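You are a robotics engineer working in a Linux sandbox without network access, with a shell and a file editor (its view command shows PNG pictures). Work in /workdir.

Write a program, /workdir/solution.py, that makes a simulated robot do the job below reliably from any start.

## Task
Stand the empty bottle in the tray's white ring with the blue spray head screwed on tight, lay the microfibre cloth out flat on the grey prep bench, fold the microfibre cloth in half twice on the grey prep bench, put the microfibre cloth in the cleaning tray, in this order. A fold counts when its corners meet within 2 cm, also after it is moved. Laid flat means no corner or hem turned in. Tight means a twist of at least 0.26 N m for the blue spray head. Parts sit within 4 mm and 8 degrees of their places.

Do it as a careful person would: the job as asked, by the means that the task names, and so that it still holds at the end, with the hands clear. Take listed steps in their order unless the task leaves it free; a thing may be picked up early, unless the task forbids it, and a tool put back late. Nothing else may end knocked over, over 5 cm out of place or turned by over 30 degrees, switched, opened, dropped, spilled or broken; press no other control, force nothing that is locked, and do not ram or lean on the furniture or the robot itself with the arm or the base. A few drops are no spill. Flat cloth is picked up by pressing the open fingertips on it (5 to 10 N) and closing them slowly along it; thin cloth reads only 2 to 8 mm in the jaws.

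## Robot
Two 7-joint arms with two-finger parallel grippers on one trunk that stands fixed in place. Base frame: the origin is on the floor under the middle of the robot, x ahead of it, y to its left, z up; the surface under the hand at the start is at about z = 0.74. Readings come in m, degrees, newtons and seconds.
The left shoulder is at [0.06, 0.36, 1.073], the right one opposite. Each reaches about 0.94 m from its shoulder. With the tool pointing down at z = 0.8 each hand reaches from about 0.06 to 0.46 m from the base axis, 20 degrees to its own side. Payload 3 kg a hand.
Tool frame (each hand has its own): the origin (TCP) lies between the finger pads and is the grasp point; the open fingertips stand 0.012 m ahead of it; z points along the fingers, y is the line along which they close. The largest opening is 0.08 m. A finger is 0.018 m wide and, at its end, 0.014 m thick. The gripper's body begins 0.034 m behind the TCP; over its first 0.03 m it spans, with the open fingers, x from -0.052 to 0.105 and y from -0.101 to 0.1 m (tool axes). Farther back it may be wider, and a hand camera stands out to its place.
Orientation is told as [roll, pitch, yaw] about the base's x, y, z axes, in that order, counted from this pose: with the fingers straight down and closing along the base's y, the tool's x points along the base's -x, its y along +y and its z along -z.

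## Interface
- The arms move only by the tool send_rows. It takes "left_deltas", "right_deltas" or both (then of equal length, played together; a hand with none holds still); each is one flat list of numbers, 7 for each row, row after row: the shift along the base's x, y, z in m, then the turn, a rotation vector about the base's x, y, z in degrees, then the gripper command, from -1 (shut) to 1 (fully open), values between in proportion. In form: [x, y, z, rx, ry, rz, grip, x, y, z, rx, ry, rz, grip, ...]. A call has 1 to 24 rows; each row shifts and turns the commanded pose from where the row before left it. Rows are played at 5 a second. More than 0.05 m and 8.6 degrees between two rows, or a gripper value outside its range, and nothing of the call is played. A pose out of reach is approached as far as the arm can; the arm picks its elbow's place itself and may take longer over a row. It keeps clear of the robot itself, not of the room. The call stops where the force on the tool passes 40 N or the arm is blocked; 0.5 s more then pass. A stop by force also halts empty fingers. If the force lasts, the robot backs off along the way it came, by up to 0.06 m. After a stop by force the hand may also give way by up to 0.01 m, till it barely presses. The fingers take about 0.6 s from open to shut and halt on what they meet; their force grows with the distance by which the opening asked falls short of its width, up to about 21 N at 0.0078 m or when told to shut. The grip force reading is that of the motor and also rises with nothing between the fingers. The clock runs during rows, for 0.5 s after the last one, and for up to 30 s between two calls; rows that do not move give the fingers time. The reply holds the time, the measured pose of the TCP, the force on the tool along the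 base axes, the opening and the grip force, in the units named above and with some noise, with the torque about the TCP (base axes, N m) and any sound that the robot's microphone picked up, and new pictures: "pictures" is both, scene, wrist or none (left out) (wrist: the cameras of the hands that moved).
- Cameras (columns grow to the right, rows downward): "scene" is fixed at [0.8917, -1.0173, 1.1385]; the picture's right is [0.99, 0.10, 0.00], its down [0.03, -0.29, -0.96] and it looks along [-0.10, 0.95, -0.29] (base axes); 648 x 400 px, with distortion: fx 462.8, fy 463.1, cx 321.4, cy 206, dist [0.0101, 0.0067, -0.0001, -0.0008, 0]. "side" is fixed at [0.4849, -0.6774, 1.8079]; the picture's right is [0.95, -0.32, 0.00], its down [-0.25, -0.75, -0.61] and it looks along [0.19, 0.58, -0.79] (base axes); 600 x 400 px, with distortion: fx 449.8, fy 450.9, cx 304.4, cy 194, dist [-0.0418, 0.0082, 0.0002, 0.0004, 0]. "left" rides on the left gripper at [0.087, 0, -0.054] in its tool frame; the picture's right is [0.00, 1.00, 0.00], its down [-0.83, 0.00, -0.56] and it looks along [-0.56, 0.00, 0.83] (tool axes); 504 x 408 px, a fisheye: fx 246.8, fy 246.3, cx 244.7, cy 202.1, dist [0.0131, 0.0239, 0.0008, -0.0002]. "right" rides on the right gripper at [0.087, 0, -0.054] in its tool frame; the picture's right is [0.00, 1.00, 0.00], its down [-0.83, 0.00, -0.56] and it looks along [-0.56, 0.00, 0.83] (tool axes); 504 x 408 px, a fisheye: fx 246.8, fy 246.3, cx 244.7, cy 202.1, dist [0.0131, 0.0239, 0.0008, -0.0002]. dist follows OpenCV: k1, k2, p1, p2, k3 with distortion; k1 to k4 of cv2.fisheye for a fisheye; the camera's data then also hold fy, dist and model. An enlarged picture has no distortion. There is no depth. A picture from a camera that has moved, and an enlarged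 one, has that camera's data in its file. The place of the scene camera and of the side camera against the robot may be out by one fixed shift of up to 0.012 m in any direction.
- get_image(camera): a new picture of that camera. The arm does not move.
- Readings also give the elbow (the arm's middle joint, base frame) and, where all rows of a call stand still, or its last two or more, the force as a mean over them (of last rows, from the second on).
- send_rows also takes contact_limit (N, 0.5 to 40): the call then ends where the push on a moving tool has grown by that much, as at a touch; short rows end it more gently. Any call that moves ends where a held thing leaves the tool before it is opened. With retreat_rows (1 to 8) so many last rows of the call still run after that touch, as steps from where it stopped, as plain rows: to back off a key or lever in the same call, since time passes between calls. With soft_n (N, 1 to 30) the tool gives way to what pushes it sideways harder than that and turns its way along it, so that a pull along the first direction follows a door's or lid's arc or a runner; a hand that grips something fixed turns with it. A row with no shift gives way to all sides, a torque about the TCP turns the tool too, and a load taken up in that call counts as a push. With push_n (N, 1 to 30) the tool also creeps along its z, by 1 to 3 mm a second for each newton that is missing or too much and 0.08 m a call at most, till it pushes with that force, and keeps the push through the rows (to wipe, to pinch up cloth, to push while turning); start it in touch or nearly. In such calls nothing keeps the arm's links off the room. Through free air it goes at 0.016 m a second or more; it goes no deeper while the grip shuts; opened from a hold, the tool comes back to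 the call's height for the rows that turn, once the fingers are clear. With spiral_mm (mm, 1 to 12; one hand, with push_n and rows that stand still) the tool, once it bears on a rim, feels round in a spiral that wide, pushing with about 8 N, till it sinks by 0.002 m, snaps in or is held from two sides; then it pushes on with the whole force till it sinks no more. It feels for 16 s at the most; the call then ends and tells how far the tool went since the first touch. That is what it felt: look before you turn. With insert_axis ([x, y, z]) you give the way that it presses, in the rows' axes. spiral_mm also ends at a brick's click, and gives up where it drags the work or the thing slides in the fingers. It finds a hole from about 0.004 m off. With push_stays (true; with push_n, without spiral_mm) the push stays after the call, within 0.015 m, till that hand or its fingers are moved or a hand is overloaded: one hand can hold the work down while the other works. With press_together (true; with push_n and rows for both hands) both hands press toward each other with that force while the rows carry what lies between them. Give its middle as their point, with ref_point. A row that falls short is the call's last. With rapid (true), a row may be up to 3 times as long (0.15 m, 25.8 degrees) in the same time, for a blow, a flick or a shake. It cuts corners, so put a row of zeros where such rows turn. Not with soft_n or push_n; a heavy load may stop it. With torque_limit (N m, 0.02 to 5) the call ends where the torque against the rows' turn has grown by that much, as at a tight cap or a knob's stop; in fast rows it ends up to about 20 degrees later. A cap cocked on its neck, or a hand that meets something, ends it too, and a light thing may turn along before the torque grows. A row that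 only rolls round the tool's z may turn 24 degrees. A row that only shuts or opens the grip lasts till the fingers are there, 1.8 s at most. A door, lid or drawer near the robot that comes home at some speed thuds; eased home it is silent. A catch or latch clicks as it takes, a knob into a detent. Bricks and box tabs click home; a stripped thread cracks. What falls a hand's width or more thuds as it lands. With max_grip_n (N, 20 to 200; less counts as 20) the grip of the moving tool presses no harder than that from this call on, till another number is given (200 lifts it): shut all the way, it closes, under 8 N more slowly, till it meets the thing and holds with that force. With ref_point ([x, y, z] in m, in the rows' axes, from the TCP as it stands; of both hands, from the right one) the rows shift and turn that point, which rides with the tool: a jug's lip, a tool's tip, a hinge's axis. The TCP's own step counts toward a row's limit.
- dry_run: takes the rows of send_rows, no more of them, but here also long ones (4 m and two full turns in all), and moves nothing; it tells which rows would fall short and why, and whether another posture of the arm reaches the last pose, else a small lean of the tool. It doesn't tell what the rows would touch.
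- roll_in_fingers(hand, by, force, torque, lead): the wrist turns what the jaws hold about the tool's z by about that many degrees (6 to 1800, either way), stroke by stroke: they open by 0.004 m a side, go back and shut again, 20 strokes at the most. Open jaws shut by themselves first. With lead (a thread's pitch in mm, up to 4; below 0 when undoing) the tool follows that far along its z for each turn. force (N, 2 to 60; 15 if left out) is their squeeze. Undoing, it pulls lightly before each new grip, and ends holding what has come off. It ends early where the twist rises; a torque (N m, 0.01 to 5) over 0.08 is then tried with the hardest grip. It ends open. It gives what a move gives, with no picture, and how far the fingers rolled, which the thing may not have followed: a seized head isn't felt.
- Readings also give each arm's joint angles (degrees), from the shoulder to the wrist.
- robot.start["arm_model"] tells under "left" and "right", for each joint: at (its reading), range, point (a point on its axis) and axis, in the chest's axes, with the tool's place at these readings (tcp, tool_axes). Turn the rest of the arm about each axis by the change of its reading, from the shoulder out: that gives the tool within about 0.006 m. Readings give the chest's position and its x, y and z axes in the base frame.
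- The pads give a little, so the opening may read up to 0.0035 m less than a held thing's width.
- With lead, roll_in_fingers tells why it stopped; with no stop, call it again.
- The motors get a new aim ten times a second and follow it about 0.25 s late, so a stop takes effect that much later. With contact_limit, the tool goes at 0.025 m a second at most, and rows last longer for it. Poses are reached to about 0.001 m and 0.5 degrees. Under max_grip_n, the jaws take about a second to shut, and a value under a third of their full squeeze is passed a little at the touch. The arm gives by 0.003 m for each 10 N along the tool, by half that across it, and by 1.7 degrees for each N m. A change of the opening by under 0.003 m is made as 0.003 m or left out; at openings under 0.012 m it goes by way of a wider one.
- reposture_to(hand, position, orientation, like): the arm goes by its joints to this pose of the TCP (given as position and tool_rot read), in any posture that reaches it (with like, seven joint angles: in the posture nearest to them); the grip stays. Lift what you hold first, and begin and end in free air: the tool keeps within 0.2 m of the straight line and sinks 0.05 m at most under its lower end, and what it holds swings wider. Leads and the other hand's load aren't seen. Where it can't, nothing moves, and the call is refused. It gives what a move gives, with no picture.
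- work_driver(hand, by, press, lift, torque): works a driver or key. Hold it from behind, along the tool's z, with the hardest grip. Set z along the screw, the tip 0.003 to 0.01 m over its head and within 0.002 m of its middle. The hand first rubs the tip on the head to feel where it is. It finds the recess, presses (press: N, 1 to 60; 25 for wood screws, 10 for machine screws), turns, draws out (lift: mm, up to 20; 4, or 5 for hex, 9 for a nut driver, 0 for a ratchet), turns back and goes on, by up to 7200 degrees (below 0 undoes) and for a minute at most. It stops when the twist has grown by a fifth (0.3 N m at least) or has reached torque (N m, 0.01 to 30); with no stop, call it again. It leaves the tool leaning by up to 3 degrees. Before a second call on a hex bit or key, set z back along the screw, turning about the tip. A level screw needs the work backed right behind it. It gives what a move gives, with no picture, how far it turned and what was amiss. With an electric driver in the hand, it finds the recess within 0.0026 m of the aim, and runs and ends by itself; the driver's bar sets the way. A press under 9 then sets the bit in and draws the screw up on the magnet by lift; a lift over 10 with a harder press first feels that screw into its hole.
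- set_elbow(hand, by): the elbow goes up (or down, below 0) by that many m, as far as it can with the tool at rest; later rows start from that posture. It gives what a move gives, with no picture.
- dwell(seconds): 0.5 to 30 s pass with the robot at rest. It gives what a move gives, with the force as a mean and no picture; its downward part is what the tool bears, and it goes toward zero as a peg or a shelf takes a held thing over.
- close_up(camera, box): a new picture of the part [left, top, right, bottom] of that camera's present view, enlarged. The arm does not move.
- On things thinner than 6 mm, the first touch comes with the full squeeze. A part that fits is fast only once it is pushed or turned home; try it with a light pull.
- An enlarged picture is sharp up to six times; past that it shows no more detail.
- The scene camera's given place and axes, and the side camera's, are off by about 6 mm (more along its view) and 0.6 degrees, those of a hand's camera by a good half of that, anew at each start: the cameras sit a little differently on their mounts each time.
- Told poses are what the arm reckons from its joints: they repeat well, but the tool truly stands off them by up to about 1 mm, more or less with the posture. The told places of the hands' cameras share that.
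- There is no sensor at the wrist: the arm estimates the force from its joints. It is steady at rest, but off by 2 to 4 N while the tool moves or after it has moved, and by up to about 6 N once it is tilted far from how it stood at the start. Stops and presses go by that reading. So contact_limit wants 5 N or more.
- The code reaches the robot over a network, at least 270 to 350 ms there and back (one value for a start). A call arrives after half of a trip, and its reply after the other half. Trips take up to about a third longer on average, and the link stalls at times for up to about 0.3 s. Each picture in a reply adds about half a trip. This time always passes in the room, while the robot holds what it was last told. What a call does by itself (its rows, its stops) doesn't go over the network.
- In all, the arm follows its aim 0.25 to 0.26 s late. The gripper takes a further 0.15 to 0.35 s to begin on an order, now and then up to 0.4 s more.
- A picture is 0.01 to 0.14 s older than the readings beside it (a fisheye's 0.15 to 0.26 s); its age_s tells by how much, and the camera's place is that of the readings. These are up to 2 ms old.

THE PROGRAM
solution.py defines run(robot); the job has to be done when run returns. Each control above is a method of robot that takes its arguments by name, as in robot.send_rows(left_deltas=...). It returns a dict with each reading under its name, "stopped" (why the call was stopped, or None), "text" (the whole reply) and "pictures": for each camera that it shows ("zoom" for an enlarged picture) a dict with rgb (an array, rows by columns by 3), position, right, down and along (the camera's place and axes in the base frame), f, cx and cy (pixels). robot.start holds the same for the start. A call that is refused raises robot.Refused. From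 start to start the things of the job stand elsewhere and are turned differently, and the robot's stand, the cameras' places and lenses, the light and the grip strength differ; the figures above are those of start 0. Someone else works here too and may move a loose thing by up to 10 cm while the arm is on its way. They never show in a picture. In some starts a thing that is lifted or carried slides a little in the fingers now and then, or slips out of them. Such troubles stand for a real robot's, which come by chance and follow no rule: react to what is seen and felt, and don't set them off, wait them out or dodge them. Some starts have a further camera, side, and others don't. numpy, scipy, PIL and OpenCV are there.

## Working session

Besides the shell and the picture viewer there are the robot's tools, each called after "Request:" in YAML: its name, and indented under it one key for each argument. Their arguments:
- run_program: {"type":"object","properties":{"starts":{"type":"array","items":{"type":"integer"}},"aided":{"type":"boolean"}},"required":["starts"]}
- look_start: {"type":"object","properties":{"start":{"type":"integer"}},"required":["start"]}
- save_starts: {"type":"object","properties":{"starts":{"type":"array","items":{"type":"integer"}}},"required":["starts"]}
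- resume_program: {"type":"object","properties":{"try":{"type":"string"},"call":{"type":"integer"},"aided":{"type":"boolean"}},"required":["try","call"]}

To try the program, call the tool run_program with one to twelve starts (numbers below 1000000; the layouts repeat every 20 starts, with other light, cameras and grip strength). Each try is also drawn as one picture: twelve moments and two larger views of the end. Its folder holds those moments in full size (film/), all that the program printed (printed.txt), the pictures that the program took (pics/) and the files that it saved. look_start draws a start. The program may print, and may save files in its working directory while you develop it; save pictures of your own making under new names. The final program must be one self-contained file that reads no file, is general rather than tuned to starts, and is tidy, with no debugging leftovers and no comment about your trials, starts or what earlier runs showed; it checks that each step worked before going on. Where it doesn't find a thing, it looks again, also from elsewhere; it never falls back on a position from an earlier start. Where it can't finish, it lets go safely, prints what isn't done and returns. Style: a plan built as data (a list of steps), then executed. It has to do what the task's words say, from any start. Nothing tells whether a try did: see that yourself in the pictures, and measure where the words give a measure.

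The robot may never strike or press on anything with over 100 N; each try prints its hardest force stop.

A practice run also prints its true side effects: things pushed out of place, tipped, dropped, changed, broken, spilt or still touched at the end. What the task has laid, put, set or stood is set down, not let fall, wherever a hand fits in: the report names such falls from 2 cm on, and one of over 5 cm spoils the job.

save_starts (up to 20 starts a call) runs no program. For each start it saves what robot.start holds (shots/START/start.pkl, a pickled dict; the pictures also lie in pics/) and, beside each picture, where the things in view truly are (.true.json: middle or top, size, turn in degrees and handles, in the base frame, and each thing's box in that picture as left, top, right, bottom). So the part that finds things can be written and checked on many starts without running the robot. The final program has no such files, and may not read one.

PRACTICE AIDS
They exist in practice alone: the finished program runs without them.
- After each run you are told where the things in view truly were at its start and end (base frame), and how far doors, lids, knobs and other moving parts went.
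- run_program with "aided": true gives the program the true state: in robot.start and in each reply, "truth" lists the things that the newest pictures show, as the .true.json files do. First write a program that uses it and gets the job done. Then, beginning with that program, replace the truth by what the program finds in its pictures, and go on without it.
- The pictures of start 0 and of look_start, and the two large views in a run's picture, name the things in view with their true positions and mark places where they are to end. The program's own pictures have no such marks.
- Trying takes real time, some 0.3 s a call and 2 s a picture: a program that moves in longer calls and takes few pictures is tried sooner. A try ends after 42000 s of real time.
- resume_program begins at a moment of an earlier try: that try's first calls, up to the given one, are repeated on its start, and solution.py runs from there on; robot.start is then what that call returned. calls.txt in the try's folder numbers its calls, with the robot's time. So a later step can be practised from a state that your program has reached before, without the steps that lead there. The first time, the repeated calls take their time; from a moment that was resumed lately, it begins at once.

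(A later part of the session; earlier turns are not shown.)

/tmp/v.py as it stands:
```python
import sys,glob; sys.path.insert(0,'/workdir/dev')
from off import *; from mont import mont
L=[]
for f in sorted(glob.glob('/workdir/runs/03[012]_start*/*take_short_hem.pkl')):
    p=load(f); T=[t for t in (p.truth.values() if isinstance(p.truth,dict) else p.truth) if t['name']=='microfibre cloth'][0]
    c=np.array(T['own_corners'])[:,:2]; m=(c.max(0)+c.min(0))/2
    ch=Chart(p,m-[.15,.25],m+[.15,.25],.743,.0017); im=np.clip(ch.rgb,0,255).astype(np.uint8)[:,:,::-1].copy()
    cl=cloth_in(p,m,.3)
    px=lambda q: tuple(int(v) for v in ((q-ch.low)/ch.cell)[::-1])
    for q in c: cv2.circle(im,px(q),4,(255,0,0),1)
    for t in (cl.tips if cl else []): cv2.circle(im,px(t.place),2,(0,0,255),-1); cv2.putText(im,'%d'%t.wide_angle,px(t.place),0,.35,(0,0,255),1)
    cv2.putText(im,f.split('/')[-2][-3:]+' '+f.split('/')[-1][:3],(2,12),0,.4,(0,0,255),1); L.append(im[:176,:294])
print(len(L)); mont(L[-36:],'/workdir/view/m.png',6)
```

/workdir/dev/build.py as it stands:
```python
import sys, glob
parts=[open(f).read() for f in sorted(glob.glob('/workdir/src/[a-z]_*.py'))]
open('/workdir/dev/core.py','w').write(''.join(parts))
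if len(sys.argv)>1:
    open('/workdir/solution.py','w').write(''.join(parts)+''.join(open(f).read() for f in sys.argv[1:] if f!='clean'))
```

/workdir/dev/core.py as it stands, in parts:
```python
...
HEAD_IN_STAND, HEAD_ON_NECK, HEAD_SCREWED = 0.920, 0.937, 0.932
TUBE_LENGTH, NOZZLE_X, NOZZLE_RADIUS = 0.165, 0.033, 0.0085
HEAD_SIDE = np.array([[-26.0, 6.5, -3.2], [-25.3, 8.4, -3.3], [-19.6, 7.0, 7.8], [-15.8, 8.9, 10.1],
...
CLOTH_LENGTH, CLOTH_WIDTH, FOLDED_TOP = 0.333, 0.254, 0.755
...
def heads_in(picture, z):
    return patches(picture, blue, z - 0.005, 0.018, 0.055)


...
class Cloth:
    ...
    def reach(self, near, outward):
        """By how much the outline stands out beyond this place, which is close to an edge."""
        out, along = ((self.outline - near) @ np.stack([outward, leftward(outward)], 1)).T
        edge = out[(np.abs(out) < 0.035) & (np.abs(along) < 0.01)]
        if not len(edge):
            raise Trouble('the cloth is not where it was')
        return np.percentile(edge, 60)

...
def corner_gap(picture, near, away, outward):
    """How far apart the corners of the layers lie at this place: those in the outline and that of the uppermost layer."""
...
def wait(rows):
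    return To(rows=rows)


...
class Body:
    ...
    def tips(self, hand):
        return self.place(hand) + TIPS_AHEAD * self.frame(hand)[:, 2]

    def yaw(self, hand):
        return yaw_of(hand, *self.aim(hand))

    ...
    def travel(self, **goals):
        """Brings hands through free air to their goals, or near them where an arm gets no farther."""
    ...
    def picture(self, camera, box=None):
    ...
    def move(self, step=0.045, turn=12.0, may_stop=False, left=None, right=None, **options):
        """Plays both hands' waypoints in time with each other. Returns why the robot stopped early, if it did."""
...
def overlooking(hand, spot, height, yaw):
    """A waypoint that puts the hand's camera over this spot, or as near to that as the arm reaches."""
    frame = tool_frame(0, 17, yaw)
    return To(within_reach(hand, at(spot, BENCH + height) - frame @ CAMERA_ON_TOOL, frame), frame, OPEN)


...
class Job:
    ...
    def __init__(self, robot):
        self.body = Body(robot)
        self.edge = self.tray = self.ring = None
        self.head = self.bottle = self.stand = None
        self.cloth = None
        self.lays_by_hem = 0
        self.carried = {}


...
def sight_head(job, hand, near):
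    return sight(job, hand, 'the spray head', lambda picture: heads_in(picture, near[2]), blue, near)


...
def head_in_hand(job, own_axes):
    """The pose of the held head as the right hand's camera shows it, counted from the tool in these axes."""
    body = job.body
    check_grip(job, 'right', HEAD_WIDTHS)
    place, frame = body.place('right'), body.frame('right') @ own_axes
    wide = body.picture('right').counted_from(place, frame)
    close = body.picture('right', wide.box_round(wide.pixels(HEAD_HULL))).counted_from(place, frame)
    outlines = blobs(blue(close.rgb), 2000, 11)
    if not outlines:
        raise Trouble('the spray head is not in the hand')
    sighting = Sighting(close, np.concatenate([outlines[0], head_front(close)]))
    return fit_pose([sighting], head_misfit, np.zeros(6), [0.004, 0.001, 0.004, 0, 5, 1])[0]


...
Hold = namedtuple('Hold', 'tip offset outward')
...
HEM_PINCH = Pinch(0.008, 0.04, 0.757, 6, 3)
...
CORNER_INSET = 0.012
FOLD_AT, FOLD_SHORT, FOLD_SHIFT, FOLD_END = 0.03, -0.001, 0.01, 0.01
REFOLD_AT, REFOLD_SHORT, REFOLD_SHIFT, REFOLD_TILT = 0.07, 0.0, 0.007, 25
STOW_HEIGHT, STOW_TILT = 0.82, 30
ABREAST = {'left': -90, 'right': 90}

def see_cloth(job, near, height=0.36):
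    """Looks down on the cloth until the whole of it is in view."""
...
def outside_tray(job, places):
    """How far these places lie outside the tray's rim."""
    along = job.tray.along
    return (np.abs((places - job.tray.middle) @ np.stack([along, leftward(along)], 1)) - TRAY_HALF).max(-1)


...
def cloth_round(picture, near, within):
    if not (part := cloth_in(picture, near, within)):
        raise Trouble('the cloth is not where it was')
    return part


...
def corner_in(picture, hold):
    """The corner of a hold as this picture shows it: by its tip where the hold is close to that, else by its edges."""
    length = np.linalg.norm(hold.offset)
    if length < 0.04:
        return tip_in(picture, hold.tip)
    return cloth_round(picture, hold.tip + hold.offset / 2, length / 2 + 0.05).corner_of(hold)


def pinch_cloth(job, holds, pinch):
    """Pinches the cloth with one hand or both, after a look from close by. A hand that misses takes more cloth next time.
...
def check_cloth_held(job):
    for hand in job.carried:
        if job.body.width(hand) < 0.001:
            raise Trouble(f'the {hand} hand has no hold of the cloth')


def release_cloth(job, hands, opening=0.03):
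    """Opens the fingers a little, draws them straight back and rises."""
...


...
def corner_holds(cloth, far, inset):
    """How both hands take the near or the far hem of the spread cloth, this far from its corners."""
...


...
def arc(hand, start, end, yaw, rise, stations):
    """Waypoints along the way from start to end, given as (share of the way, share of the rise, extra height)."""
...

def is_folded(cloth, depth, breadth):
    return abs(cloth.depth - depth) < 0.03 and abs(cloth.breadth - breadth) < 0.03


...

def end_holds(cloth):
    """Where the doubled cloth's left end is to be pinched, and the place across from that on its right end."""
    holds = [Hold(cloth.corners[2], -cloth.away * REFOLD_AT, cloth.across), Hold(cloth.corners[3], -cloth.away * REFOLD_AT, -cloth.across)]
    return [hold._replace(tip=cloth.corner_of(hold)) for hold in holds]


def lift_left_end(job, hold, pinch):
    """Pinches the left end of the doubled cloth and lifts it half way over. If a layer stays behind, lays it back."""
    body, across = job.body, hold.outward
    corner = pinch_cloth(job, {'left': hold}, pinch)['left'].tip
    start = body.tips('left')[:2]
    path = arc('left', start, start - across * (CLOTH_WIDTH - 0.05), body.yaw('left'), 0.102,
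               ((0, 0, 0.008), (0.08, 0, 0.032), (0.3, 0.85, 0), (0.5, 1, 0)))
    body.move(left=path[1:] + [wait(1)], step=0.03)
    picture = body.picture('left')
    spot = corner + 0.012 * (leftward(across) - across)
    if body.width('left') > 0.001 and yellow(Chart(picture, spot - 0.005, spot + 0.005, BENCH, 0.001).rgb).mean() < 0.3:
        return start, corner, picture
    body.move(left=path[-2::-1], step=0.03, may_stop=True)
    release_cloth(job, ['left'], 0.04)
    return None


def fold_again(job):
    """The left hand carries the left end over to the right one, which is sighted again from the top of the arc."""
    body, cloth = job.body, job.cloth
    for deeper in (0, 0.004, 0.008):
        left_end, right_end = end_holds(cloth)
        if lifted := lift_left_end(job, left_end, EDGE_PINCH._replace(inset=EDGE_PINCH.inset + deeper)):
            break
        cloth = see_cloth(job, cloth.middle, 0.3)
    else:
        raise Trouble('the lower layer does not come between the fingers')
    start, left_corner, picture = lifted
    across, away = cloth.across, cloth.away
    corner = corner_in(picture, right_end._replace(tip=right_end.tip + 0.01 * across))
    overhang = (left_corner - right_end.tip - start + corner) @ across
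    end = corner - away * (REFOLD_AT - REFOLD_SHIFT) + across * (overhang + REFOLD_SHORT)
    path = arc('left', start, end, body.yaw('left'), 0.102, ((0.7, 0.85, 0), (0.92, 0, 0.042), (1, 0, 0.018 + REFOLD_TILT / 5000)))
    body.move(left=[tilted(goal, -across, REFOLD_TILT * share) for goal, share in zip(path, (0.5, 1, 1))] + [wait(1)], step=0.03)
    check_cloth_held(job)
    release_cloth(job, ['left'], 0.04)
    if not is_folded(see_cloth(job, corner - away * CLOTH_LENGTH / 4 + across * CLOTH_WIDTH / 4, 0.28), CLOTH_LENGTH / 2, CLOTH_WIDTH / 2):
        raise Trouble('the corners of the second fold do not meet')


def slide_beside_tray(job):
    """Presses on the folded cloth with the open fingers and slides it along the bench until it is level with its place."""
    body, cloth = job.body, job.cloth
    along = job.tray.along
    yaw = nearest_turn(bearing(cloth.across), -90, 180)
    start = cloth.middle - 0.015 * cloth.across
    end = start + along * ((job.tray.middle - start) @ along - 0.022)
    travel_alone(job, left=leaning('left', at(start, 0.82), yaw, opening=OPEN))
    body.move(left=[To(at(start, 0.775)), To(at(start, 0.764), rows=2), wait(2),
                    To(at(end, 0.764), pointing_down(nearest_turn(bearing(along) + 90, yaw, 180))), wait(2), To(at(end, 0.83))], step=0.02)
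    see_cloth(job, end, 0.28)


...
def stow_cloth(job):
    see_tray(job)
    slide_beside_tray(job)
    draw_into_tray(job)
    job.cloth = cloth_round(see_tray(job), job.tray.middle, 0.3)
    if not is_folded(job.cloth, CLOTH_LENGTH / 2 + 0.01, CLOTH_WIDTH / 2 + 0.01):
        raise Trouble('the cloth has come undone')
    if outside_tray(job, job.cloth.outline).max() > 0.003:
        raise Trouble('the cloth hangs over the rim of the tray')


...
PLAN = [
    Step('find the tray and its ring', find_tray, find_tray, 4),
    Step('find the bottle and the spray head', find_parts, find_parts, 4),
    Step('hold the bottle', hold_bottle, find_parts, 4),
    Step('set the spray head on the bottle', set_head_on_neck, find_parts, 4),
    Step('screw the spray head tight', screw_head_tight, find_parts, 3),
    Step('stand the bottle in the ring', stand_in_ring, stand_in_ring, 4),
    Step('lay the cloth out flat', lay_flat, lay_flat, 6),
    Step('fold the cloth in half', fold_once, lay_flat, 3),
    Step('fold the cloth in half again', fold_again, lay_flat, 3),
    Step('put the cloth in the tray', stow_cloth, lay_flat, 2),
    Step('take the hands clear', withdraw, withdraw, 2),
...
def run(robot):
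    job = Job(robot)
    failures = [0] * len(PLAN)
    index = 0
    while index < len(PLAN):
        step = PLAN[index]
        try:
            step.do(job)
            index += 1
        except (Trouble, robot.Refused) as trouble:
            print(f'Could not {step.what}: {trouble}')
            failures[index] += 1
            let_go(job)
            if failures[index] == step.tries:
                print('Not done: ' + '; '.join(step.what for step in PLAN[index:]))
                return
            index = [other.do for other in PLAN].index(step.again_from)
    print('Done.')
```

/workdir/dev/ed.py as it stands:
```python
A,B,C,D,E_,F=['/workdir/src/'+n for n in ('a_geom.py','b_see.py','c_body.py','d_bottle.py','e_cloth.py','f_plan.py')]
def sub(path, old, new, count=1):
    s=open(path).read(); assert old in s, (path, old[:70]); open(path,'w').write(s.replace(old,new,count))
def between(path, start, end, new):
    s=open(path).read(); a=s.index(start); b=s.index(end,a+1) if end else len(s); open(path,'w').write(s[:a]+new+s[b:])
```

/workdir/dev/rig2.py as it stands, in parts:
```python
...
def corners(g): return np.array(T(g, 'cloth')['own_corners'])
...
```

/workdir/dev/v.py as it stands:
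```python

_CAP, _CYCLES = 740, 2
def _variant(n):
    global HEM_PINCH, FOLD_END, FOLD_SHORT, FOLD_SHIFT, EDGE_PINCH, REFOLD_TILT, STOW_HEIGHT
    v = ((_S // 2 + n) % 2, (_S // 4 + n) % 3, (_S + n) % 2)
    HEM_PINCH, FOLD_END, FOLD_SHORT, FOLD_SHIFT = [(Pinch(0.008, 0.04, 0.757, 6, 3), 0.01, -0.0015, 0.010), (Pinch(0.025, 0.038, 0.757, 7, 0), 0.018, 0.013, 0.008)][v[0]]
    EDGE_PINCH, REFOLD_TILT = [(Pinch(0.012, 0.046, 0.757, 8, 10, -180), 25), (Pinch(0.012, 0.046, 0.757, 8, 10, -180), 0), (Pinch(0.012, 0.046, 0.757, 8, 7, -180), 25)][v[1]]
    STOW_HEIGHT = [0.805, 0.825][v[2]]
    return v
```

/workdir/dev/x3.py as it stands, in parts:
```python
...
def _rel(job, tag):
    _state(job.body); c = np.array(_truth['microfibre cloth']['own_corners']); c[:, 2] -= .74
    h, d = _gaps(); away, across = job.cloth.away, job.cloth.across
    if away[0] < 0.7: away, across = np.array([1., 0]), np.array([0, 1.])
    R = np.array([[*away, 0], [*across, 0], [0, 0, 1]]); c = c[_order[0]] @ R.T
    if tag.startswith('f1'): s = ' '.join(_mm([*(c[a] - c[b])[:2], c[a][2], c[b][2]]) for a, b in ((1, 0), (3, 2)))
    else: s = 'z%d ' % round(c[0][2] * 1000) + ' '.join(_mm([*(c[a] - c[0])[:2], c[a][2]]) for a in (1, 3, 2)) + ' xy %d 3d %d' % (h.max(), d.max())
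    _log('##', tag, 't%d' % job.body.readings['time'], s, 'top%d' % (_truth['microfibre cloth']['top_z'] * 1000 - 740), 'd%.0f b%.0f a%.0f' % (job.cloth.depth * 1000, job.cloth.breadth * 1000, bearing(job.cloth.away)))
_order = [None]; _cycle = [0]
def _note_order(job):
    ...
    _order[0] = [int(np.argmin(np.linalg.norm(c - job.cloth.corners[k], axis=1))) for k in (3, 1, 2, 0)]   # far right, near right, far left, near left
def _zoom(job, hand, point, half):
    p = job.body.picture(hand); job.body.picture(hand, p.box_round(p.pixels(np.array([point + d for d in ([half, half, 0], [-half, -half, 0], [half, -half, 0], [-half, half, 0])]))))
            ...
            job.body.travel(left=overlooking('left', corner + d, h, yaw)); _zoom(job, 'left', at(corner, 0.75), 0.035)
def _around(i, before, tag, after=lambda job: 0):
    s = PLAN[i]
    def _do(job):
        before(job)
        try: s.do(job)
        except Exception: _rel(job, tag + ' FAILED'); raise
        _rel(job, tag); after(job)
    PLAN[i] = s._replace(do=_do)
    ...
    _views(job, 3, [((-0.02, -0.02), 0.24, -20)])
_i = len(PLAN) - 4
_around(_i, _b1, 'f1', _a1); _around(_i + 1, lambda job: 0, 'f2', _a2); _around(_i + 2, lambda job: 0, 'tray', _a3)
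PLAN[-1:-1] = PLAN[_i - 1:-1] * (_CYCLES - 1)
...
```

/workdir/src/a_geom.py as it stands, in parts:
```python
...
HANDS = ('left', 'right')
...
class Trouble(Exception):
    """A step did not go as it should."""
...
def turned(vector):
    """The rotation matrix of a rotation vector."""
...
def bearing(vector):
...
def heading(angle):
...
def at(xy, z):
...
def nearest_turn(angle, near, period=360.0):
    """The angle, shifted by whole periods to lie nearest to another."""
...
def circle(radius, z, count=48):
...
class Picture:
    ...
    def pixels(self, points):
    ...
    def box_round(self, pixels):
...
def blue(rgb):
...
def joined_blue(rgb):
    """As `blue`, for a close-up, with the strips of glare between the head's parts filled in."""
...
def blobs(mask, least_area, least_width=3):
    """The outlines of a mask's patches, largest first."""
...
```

```bash
cd /workdir; python - <<'EOF'
import sys; sys.path.insert(0,'/workdir/dev')
from ed import *
sub(B,"0.165, 0.033, 0.0085","0.165, 0.033, 0.0074")
sub(D,"lambda picture: heads_in(picture, near[2]), blue, near)","lambda picture: heads_in(picture, near[2]), joined_blue, near)")
sub(D,"outlines = blobs(blue(close.rgb), 2000, 11)","outlines = blobs(joined_blue(close.rgb), 2000, 11)")
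sub(D,"        self.lays_by_hem = 0\n","        self.lays_by_hem = self.refolds = 0\n        self.flaws = []\n")
between(E_,"FOLD_AT, FOLD_SHORT","ABREAST =",'''# How far from its corners the cloth is held for a fold, by how much the upper layer is laid short and aside, and how
# far it is turned. These offsets allow for the way the layers creep in the second fold and on the way to the tray.
Fold = namedtuple('Fold', 'inset short aside turn rise')
FIRST_FOLD = Fold(0.03, 0.002, 0.0105, -2.7, 0.127)
SECOND_FOLD = Fold(0.07, -0.014, 0.001, -2.5, 0.102)
CORNERS_MEET, MOST_REFOLDS = 0.018, 6
STOW_HEIGHT, STOW_TILT = 0.805, 30
''')
between(E_,"def is_folded(","def end_holds(",'''def check_fold(job, breadth, *corners):
    """Measures the folded cloth, and from straight above the gaps at its far left (2) or far right (3) corners."""
    body, cloth = job.body, job.cloth
    if not (-0.01 < cloth.depth - CLOTH_LENGTH / 2 < 0.033 and -0.01 < cloth.breadth - breadth < 0.03):
        raise Trouble('the cloth has not the size of a neat fold')
    gaps = []
    for index in corners:
        outward = cloth.across if index == 2 else -cloth.across
        near = cloth.box[index] - 0.01 * (cloth.away + outward)
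        body.travel(left=overlooking('left', near, 0.25, -90))
        wide = body.picture('left')
        close = body.picture('left', wide.box_round(wide.pixels(circle(0.045, FOLDED_TOP) + at(near, 0))))
        gaps.append(corner_gap(close, near, cloth.away, outward))
    if max(gaps) > CORNERS_MEET + 0.0003 * job.refolds:
        flaw = f'corners of the cloth lie {1000 * max(gaps):.0f} mm apart'
        if job.refolds < MOST_REFOLDS:
            job.refolds += 1
            raise Trouble(flaw)
        job.flaws.append(flaw)


def far_hem(job, cloth):
    """The middle of the far hem as both hands see it. It is taken along the edges, as the corners may stand up."""
    hems, sides = [], []
    for hand, corner, outward in zip(HANDS, cloth.corners[2:], (cloth.across, -cloth.across)):
        hem, side = corner - 0.015 * cloth.away - 0.085 * outward, corner - 0.085 * cloth.away
        part = cloth_round(job.body.picture(hand), (hem + side) / 2, 0.1)
        hems.append(hem @ cloth.away + part.reach(hem, cloth.away))
        sides.append((side + outward * part.reach(side, outward)) @ cloth.across)
    return cloth.away * np.mean(hems) + cloth.across * np.mean(sides)


def fold_once(job):
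    """Both hands carry the near hem over to the far one, which is sighted again from the top of the arc."""
    body, cloth, fold = job.body, job.cloth, FIRST_FOLD
    away, across = cloth.away, cloth.across
    pinch_cloth(job, corner_holds(cloth, False, fold.inset), HEM_PINCH)
    starts = {hand: body.tips(hand)[:2] for hand in HANDS}
    yaws = {hand: body.yaw(hand) for hand in HANDS}
    body.move(step=0.035, **{hand: arc(hand, starts[hand], starts[hand] + away * (CLOTH_LENGTH - 0.05), yaws[hand], fold.rise,
                                       ((0.08, 0, 0.035), (0.3, 0.8, 0), (0.5, 1, 0))) + [wait(1)] for hand in HANDS})
    check_cloth_held(job)
    middle, line = far_hem(job, cloth), heading(bearing(across) + fold.turn)
    half_span = (starts['left'] - starts['right']) @ across / 2 + 0.001
    paths = {}
    for hand, side in zip(HANDS, (1, -1)):
        overhang = CLOTH_LENGTH - (middle - starts[hand]) @ away
        end = middle - away * (overhang + fold.short) - across * fold.aside + line * side * half_span
        paths[hand] = arc(hand, starts[hand], end, nearest_turn(bearing(line), yaws[hand], 180), fold.rise,
                          ((0.7, 0.8, 0), (0.92, 0, 0.035), (1, 0, 0.01))) + [wait(1)]
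    body.move(step=0.035, **paths)
    check_cloth_held(job)
    release_cloth(job, HANDS, 0.025)
    see_cloth(job, middle - away * CLOTH_LENGTH / 4, 0.3)
    check_fold(job, CLOTH_WIDTH, 3, 2)


''')
sub(E_,'''    holds = [Hold(cloth.corners[2], -cloth.away * REFOLD_AT, cloth.across), Hold(cloth.corners[3], -cloth.away * REFOLD_AT, -cloth.across)]
''','''    offset = -cloth.away * SECOND_FOLD.inset
    holds = [Hold(cloth.corners[2], offset, cloth.across), Hold(cloth.corners[3], offset, -cloth.across)]
''')
sub(E_,"body.yaw('left'), 0.102,\n               ((0, 0, 0.008)","body.yaw('left'), SECOND_FOLD.rise,\n               ((0, 0, 0.008)")
between(E_,"    start, left_corner, picture = lifted\n","def slide_beside_tray",'''    start, left_corner, picture = lifted
    across, away, fold = cloth.across, cloth.away, SECOND_FOLD
    corner = corner_in(picture, right_end._replace(tip=right_end.tip + 0.01 * across))
    overhang = (left_corner - right_end.tip - start + corner) @ across - deeper
    end = corner - away * (fold.inset - fold.aside) + across * (overhang + fold.short)
    body.move(left=arc('left', start, end, body.yaw('left') + fold.turn, fold.rise, ((0.7, 0.85, 0), (0.92, 0, 0.042), (1, 0, 0.018)))
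              + [wait(1)], step=0.03)
    check_cloth_held(job)
    release_cloth(job, ['left'], 0.04)
    see_cloth(job, corner - away * CLOTH_LENGTH / 4 + across * CLOTH_WIDTH / 4, 0.28)
    check_fold(job, CLOTH_WIDTH / 2, 3)


''')
between(E_,"    if not is_folded(job.cloth, CLOTH_LENGTH / 2 + 0.01",None,'''    if outside_tray(job, job.cloth.outline).max() > 0.005:
        raise Trouble('the cloth hangs over the rim of the tray')
    check_fold(job, CLOTH_WIDTH / 2, 3)
''')
sub(F,"fold_once, lay_flat, 3)","fold_once, lay_flat, MOST_REFOLDS + 3)")
sub(F,"fold_again, lay_flat, 3)","fold_again, lay_flat, MOST_REFOLDS + 3)")
sub(F,"stow_cloth, lay_flat, 2)","stow_cloth, lay_flat, MOST_REFOLDS + 3)")
sub(F,"lay_flat, lay_flat, 6)","lay_flat, lay_flat, 12)")
sub(F,"    print('Done.')","    print('Not done well: ' + '; '.join(job.flaws) if job.flaws else 'Done.')")
EOF
python dev/build.py clean; python dev/mock.py; cat dev/fake.py | head -90
```

```text
undefined set()
unused {'run'}
"""Kinematic stand-in with drawn pictures: runs the cloth part of solution.py to catch slips of the pen."""
import sys, pickle, traceback, os, numpy as np, cv2, importlib.util
os.makedirs('/tmp/fake_start%s' % sys.argv[1], exist_ok=True); os.chdir('/tmp/fake_start%s' % sys.argv[1]); open('log.txt', 'w')
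spec = importlib.util.spec_from_file_location('sol', '/workdir/solution.py'); S = importlib.util.module_from_spec(spec); spec.loader.exec_module(S)
from scipy.spatial.transform import Rotation as Rot
st = pickle.load(open('/workdir/shots/0/start.pkl', 'rb'))
x0, by = [(0.22, 0.25), (0.37, 0.1), (0.27, 0.15), (0.32, 0.2)][int(sys.argv[1]) % 4]
TR = np.array([x0 + .205, by + .31]); RING = TR + [.108, .04]
def rect(x, y, d, b): return np.array([[x, y - b / 2], [x + d, y - b / 2], [x + d, y + b / 2], [x, y + b / 2]])
class R:
    class Refused(Exception): pass
    def __init__(s):
        s.start = st; s.r = {k: v for k, v in st.items() if k != 'pictures'}; s.r['stopped'] = None; s.r['text'] = ''
        s.p = {h: np.array(st[h + '_position']) for h in S.HANDS}; s.f = {h: S.tool_frame(*st[h + '_tool_rot']) for h in S.HANDS}
        s.poly = np.array([[x0 + .05, by - .36], [x0 + .2, by - .33], [x0 + .21, by - .24], [x0 + .07, by - .2]])
    def reply(s):
        for h in S.HANDS:
            s.r[h + '_position'] = s.p[h].tolist(); s.r[h + '_tool_rot'] = Rot.from_matrix(s.f[h] @ np.diag([-1., 1, -1])).as_euler('xyz', degrees=True).tolist()
            s.r[h + '_elbow'] = np.array([*S.SHOULDER[h], 1.4])
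        s.r['truth'] = [dict(name='microfibre cloth', own_corners=[[*c, .745] for c in s.poly[:4]], lies_open=1, top_z=.75)]
        return dict(s.r)
    def send_rows(s, left_deltas=None, right_deltas=None, **o):
        for h, d in (('left', left_deltas), ('right', right_deltas)):
            for row in np.reshape(d or [], (-1, 7)):
                k = 3 if o.get('rapid') else 1; assert np.linalg.norm(row[:3]) <= .05 * k and np.linalg.norm(row[3:6]) <= 8.6 * k and abs(row[6]) <= 1, row
                s.p[h] = s.p[h] + row[:3]; s.f[h] = S.turned(row[3:6]) @ s.f[h]; s.r[h + '_width'] = max(.003, (row[6] + 1) * .04)
                assert s.p[h][2] > 0.75, s.p[h]
        s.r['time'] += len(left_deltas or right_deltas) / 35 + .9
        n = [f.name for f in traceback.extract_stack()]; l, r = s.p['left'][:2], s.p['right'][:2]
        if n[-2] != 'move' and 'move' not in n: return s.reply()
        if 'travel' in n: pass
        elif 'trail_from_right_hand' in n: s.poly = r + np.array([[0, -.02], [.08, .17], [0.0, .385], [-.07, .2]])
        elif 'lay_doubled' in n: u = S.unit(l - r); v = -S.leftward(u); s.poly = np.array([r - .015 * u, r + .14 * u + .17 * v, (l + r) / 2 + .14 * v, l - .14 * u + .17 * v, l + .015 * u])
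        elif 'lay_down' in n and 'release_cloth' in n: s.poly = rect(l[0] - .31, (l[1] + r[1]) / 2, .333, .254)
        elif 'fold_once' in n and 'release_cloth' in n: s.poly = rect(s.poly[1][0] - .17, s.poly[:, 1].mean(), .17, .254)
        elif 'lift_left_end' in n and s.p['left'][2] > .84 and np.ptp(s.poly[:, 1]) > .2: s.poly = rect(s.poly[0][0], s.poly[0][1] + .068, .17, .136)
        elif 'slide_beside_tray' in n: s.poly = rect(l[0] - .085, l[1] + .015, .17, .136)
        elif 'draw_into_tray' in n and 'release_cloth' in n: s.poly = rect(TR[0] - .107, TR[1], .175, .14)
        elif 'fetch_cloth' in n and 'release_cloth' in n: s.poly = rect(l[0] - .05, l[1] + .05, .1, .16)
        return s.reply()
    def set_elbow(s, **k): return s.reply()
    def pic(s, camera):
        d = dict(st['pictures'][camera])
        if camera in S.HANDS:
            f = s.f[camera]; d['position'] = s.p[camera] + f @ S.CAMERA_ON_TOOL
            d['right'], d['down'], d['along'] = f @ [0, 1, 0], f @ S.unit([-.83, 0, -.56]), f @ S.unit([-.56, 0, .83])
        return d
    def draw(s, d, camera):
        p = S.Picture(camera, d); im = np.full(d['rgb'].shape, 150, np.uint8)
        def fill(poly, z, c):
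            pts = np.concatenate([np.linspace(a, b, 20) for a, b in zip(poly, np.roll(poly, -1, 0))]); cv2.fillPoly(im, [(p.pixels(np.c_[pts, np.full(len(pts), z)]) * 16).clip(-1e6, 1e6).astype(np.int32)], c, cv2.LINE_AA, 4)
        fill(rect(TR[0] - .15, TR[1], .3, .22), .766, (20, 20, 20)); fill(s.poly, .743, (200, 150, 0)); fill(rect(RING[0] - .02, RING[1], .04, .02), .932, (30, 80, 200))
        d['rgb'] = im; return d
    def get_image(s, camera): return dict(s.reply(), pictures={camera: s.draw(s.pic(camera), camera)})
    def close_up(s, camera, box):
        d = s.pic(camera); p = S.Picture(camera, d); c = np.array([box[0] + box[2], box[1] + box[3]]) / 2; al = p.rays(c); ri = S.unit(np.cross(p.axes[1], al))
        d.update(along=al, right=ri, down=np.cross(al, ri), f=d['f'] * 500 / (box[2] - box[0]), cx=250, cy=250, model=None, dist=None, rgb=np.zeros((500, 500, 3), np.uint8)); d['fy'] = d['f']
        return dict(s.reply(), pictures={'zoom': s.draw(d, camera)})
def ready(job):
    job.edge, job.tray, job.ring, job.stand = x0, S.Tray(TR, np.array([1., 0]), 1), RING, np.array([x0 + .34, by - .27]); job.body.shelf = x0 + .455
    job.body.posts.update(stand=S.Post(job.stand, .012, .892), bottle=S.Post(RING, .04, .945))
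S.PLAN[:6] = [S.Step('ready', ready, ready, 1)]
r = R(); S.run(r); print('t', r.r['time'])
```

```bash
cd /workdir; python - <<'EOF'
import sys; sys.path.insert(0,'/workdir/dev')
from ed import *
sub(E_,"overlooking('left', near, 0.25, -90)","overlooking('left', near, 0.31, -90)")
s=open('dev/x3.py').read()
a=s.index('def _zoom'); b=s.index('def _around'); s=s[:a]+s[b:]
a=s.index('def _a1'); b=s.index('_i = len(PLAN)'); s=s[:a]+'''_gap0 = corner_gap; _est = []
def corner_gap(*a):
    g = _gap0(*a); _est.append('%.0f' % (g * 1000)); return g
'''+s[b:]
s=s.replace("_around(_i, _b1, 'f1', _a1); _around(_i + 1, lambda job: 0, 'f2', _a2); _around(_i + 2, lambda job: 0, 'tray', _a3)","_around(_i, _b1, 'f1'); _around(_i + 1, lambda job: 0, 'f2'); _around(_i + 2, lambda job: 0, 'tray')")
s=s.replace("bearing(job.cloth.away)))\n","bearing(job.cloth.away)), 'est', *_est); _est.clear()\n")
open('dev/x3.py','w').write(s)
open('dev/v.py','w').write('''
_CAP, _CYCLES = 900, 2
MOST_REFOLDS = 0
def _variant(n):
    global FIRST_FOLD, SECOND_FOLD
    v = ((_S + n) % 2, (_S // 2 + n) % 3)
    FIRST_FOLD = FIRST_FOLD._replace(short=[0.0, 0.004][v[0]])
    SECOND_FOLD = SECOND_FOLD._replace(short=[-0.010, -0.018, -0.010][v[1]], rise=[0.102, 0.102, 0.113][v[1]])
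    return v
''')
EOF
python dev/build.py dev/hook.py dev/v.py dev/x3.py; for i in 0 1 2 3; do python dev/fake.py $i 2>&1 | tail -12; done; grep '##' /tmp/fake_start0/log.txt
```

```text
flat t78 open 1
fold1 [170 170] 170.0
fold_again t126 xy 217 3d 217
stow_cloth t162 xy 224 3d 224
flat t257 open 1
fold1 [170 170] 170.0
fold_again t305 xy 217 3d 217
stow_cloth t341 xy 224 3d 224
Done.
t 343.79999999999995
flat t74 open 1
fold1 [170 170] 170.0
fold_again t120 xy 217 3d 217
stow_cloth t154 xy 224 3d 224
flat t248 open 1
fold1 [170 170] 170.0
fold_again t294 xy 217 3d 217
stow_cloth t329 xy 224 3d 224
Done.
t 332.40000000000003
flat t74 open 1
fold1 [170 170] 170.0
fold_again t121 xy 217 3d 217
stow_cloth t157 xy 224 3d 224
flat t251 open 1
fold1 [170 170] 170.0
fold_again t298 xy 217 3d 217
stow_cloth t333 xy 224 3d 224
Done.
t 336.8
flat t74 open 1
fold1 [170 170] 170.0
fold_again t122 xy 217 3d 217
stow_cloth t156 xy 224 3d 224
flat t251 open 1
fold1 [170 170] 170.0
fold_again t298 xy 217 3d 217
stow_cloth t333 xy 224 3d 224
Done.
t 336.59999999999997
## flat t78 1 (0, 0)
## f1 t105 (-170 0 5 5) (-170 0 5 5) top10 d171 b256 a0 est 1 1
## f2 t126 z5 (-170 0 5) (-170 136 5) (0 136 5) xy 217 3d 217 top10 d171 b137 a0 est 1
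## slid t141 z5 (-170 0 5) (-170 136 5) (0 136 5) xy 217 3d 217 top10 d171 b138 a0 est
## tray t162 z5 (-175 0 5) (-175 140 5) (0 140 5) xy 224 3d 224 top10 d181 b146 a0 est 1
## flat t257 1 (1, 1)
## f1 t283 (-170 0 5 5) (-170 0 5 5) top10 d171 b256 a0 est 1 1
## f2 t305 z5 (-170 0 5) (-170 136 5) (0 136 5) xy 217 3d 217 top10 d171 b137 a0 est 1
## slid t320 z5 (-170 0 5) (-170 136 5) (0 136 5) xy 217 3d 217 top10 d171 b138 a0 est
## tray t341 z5 (-175 0 5) (-175 140 5) (0 140 5) xy 224 3d 224 top10 d181 b146 a0 est 1
```

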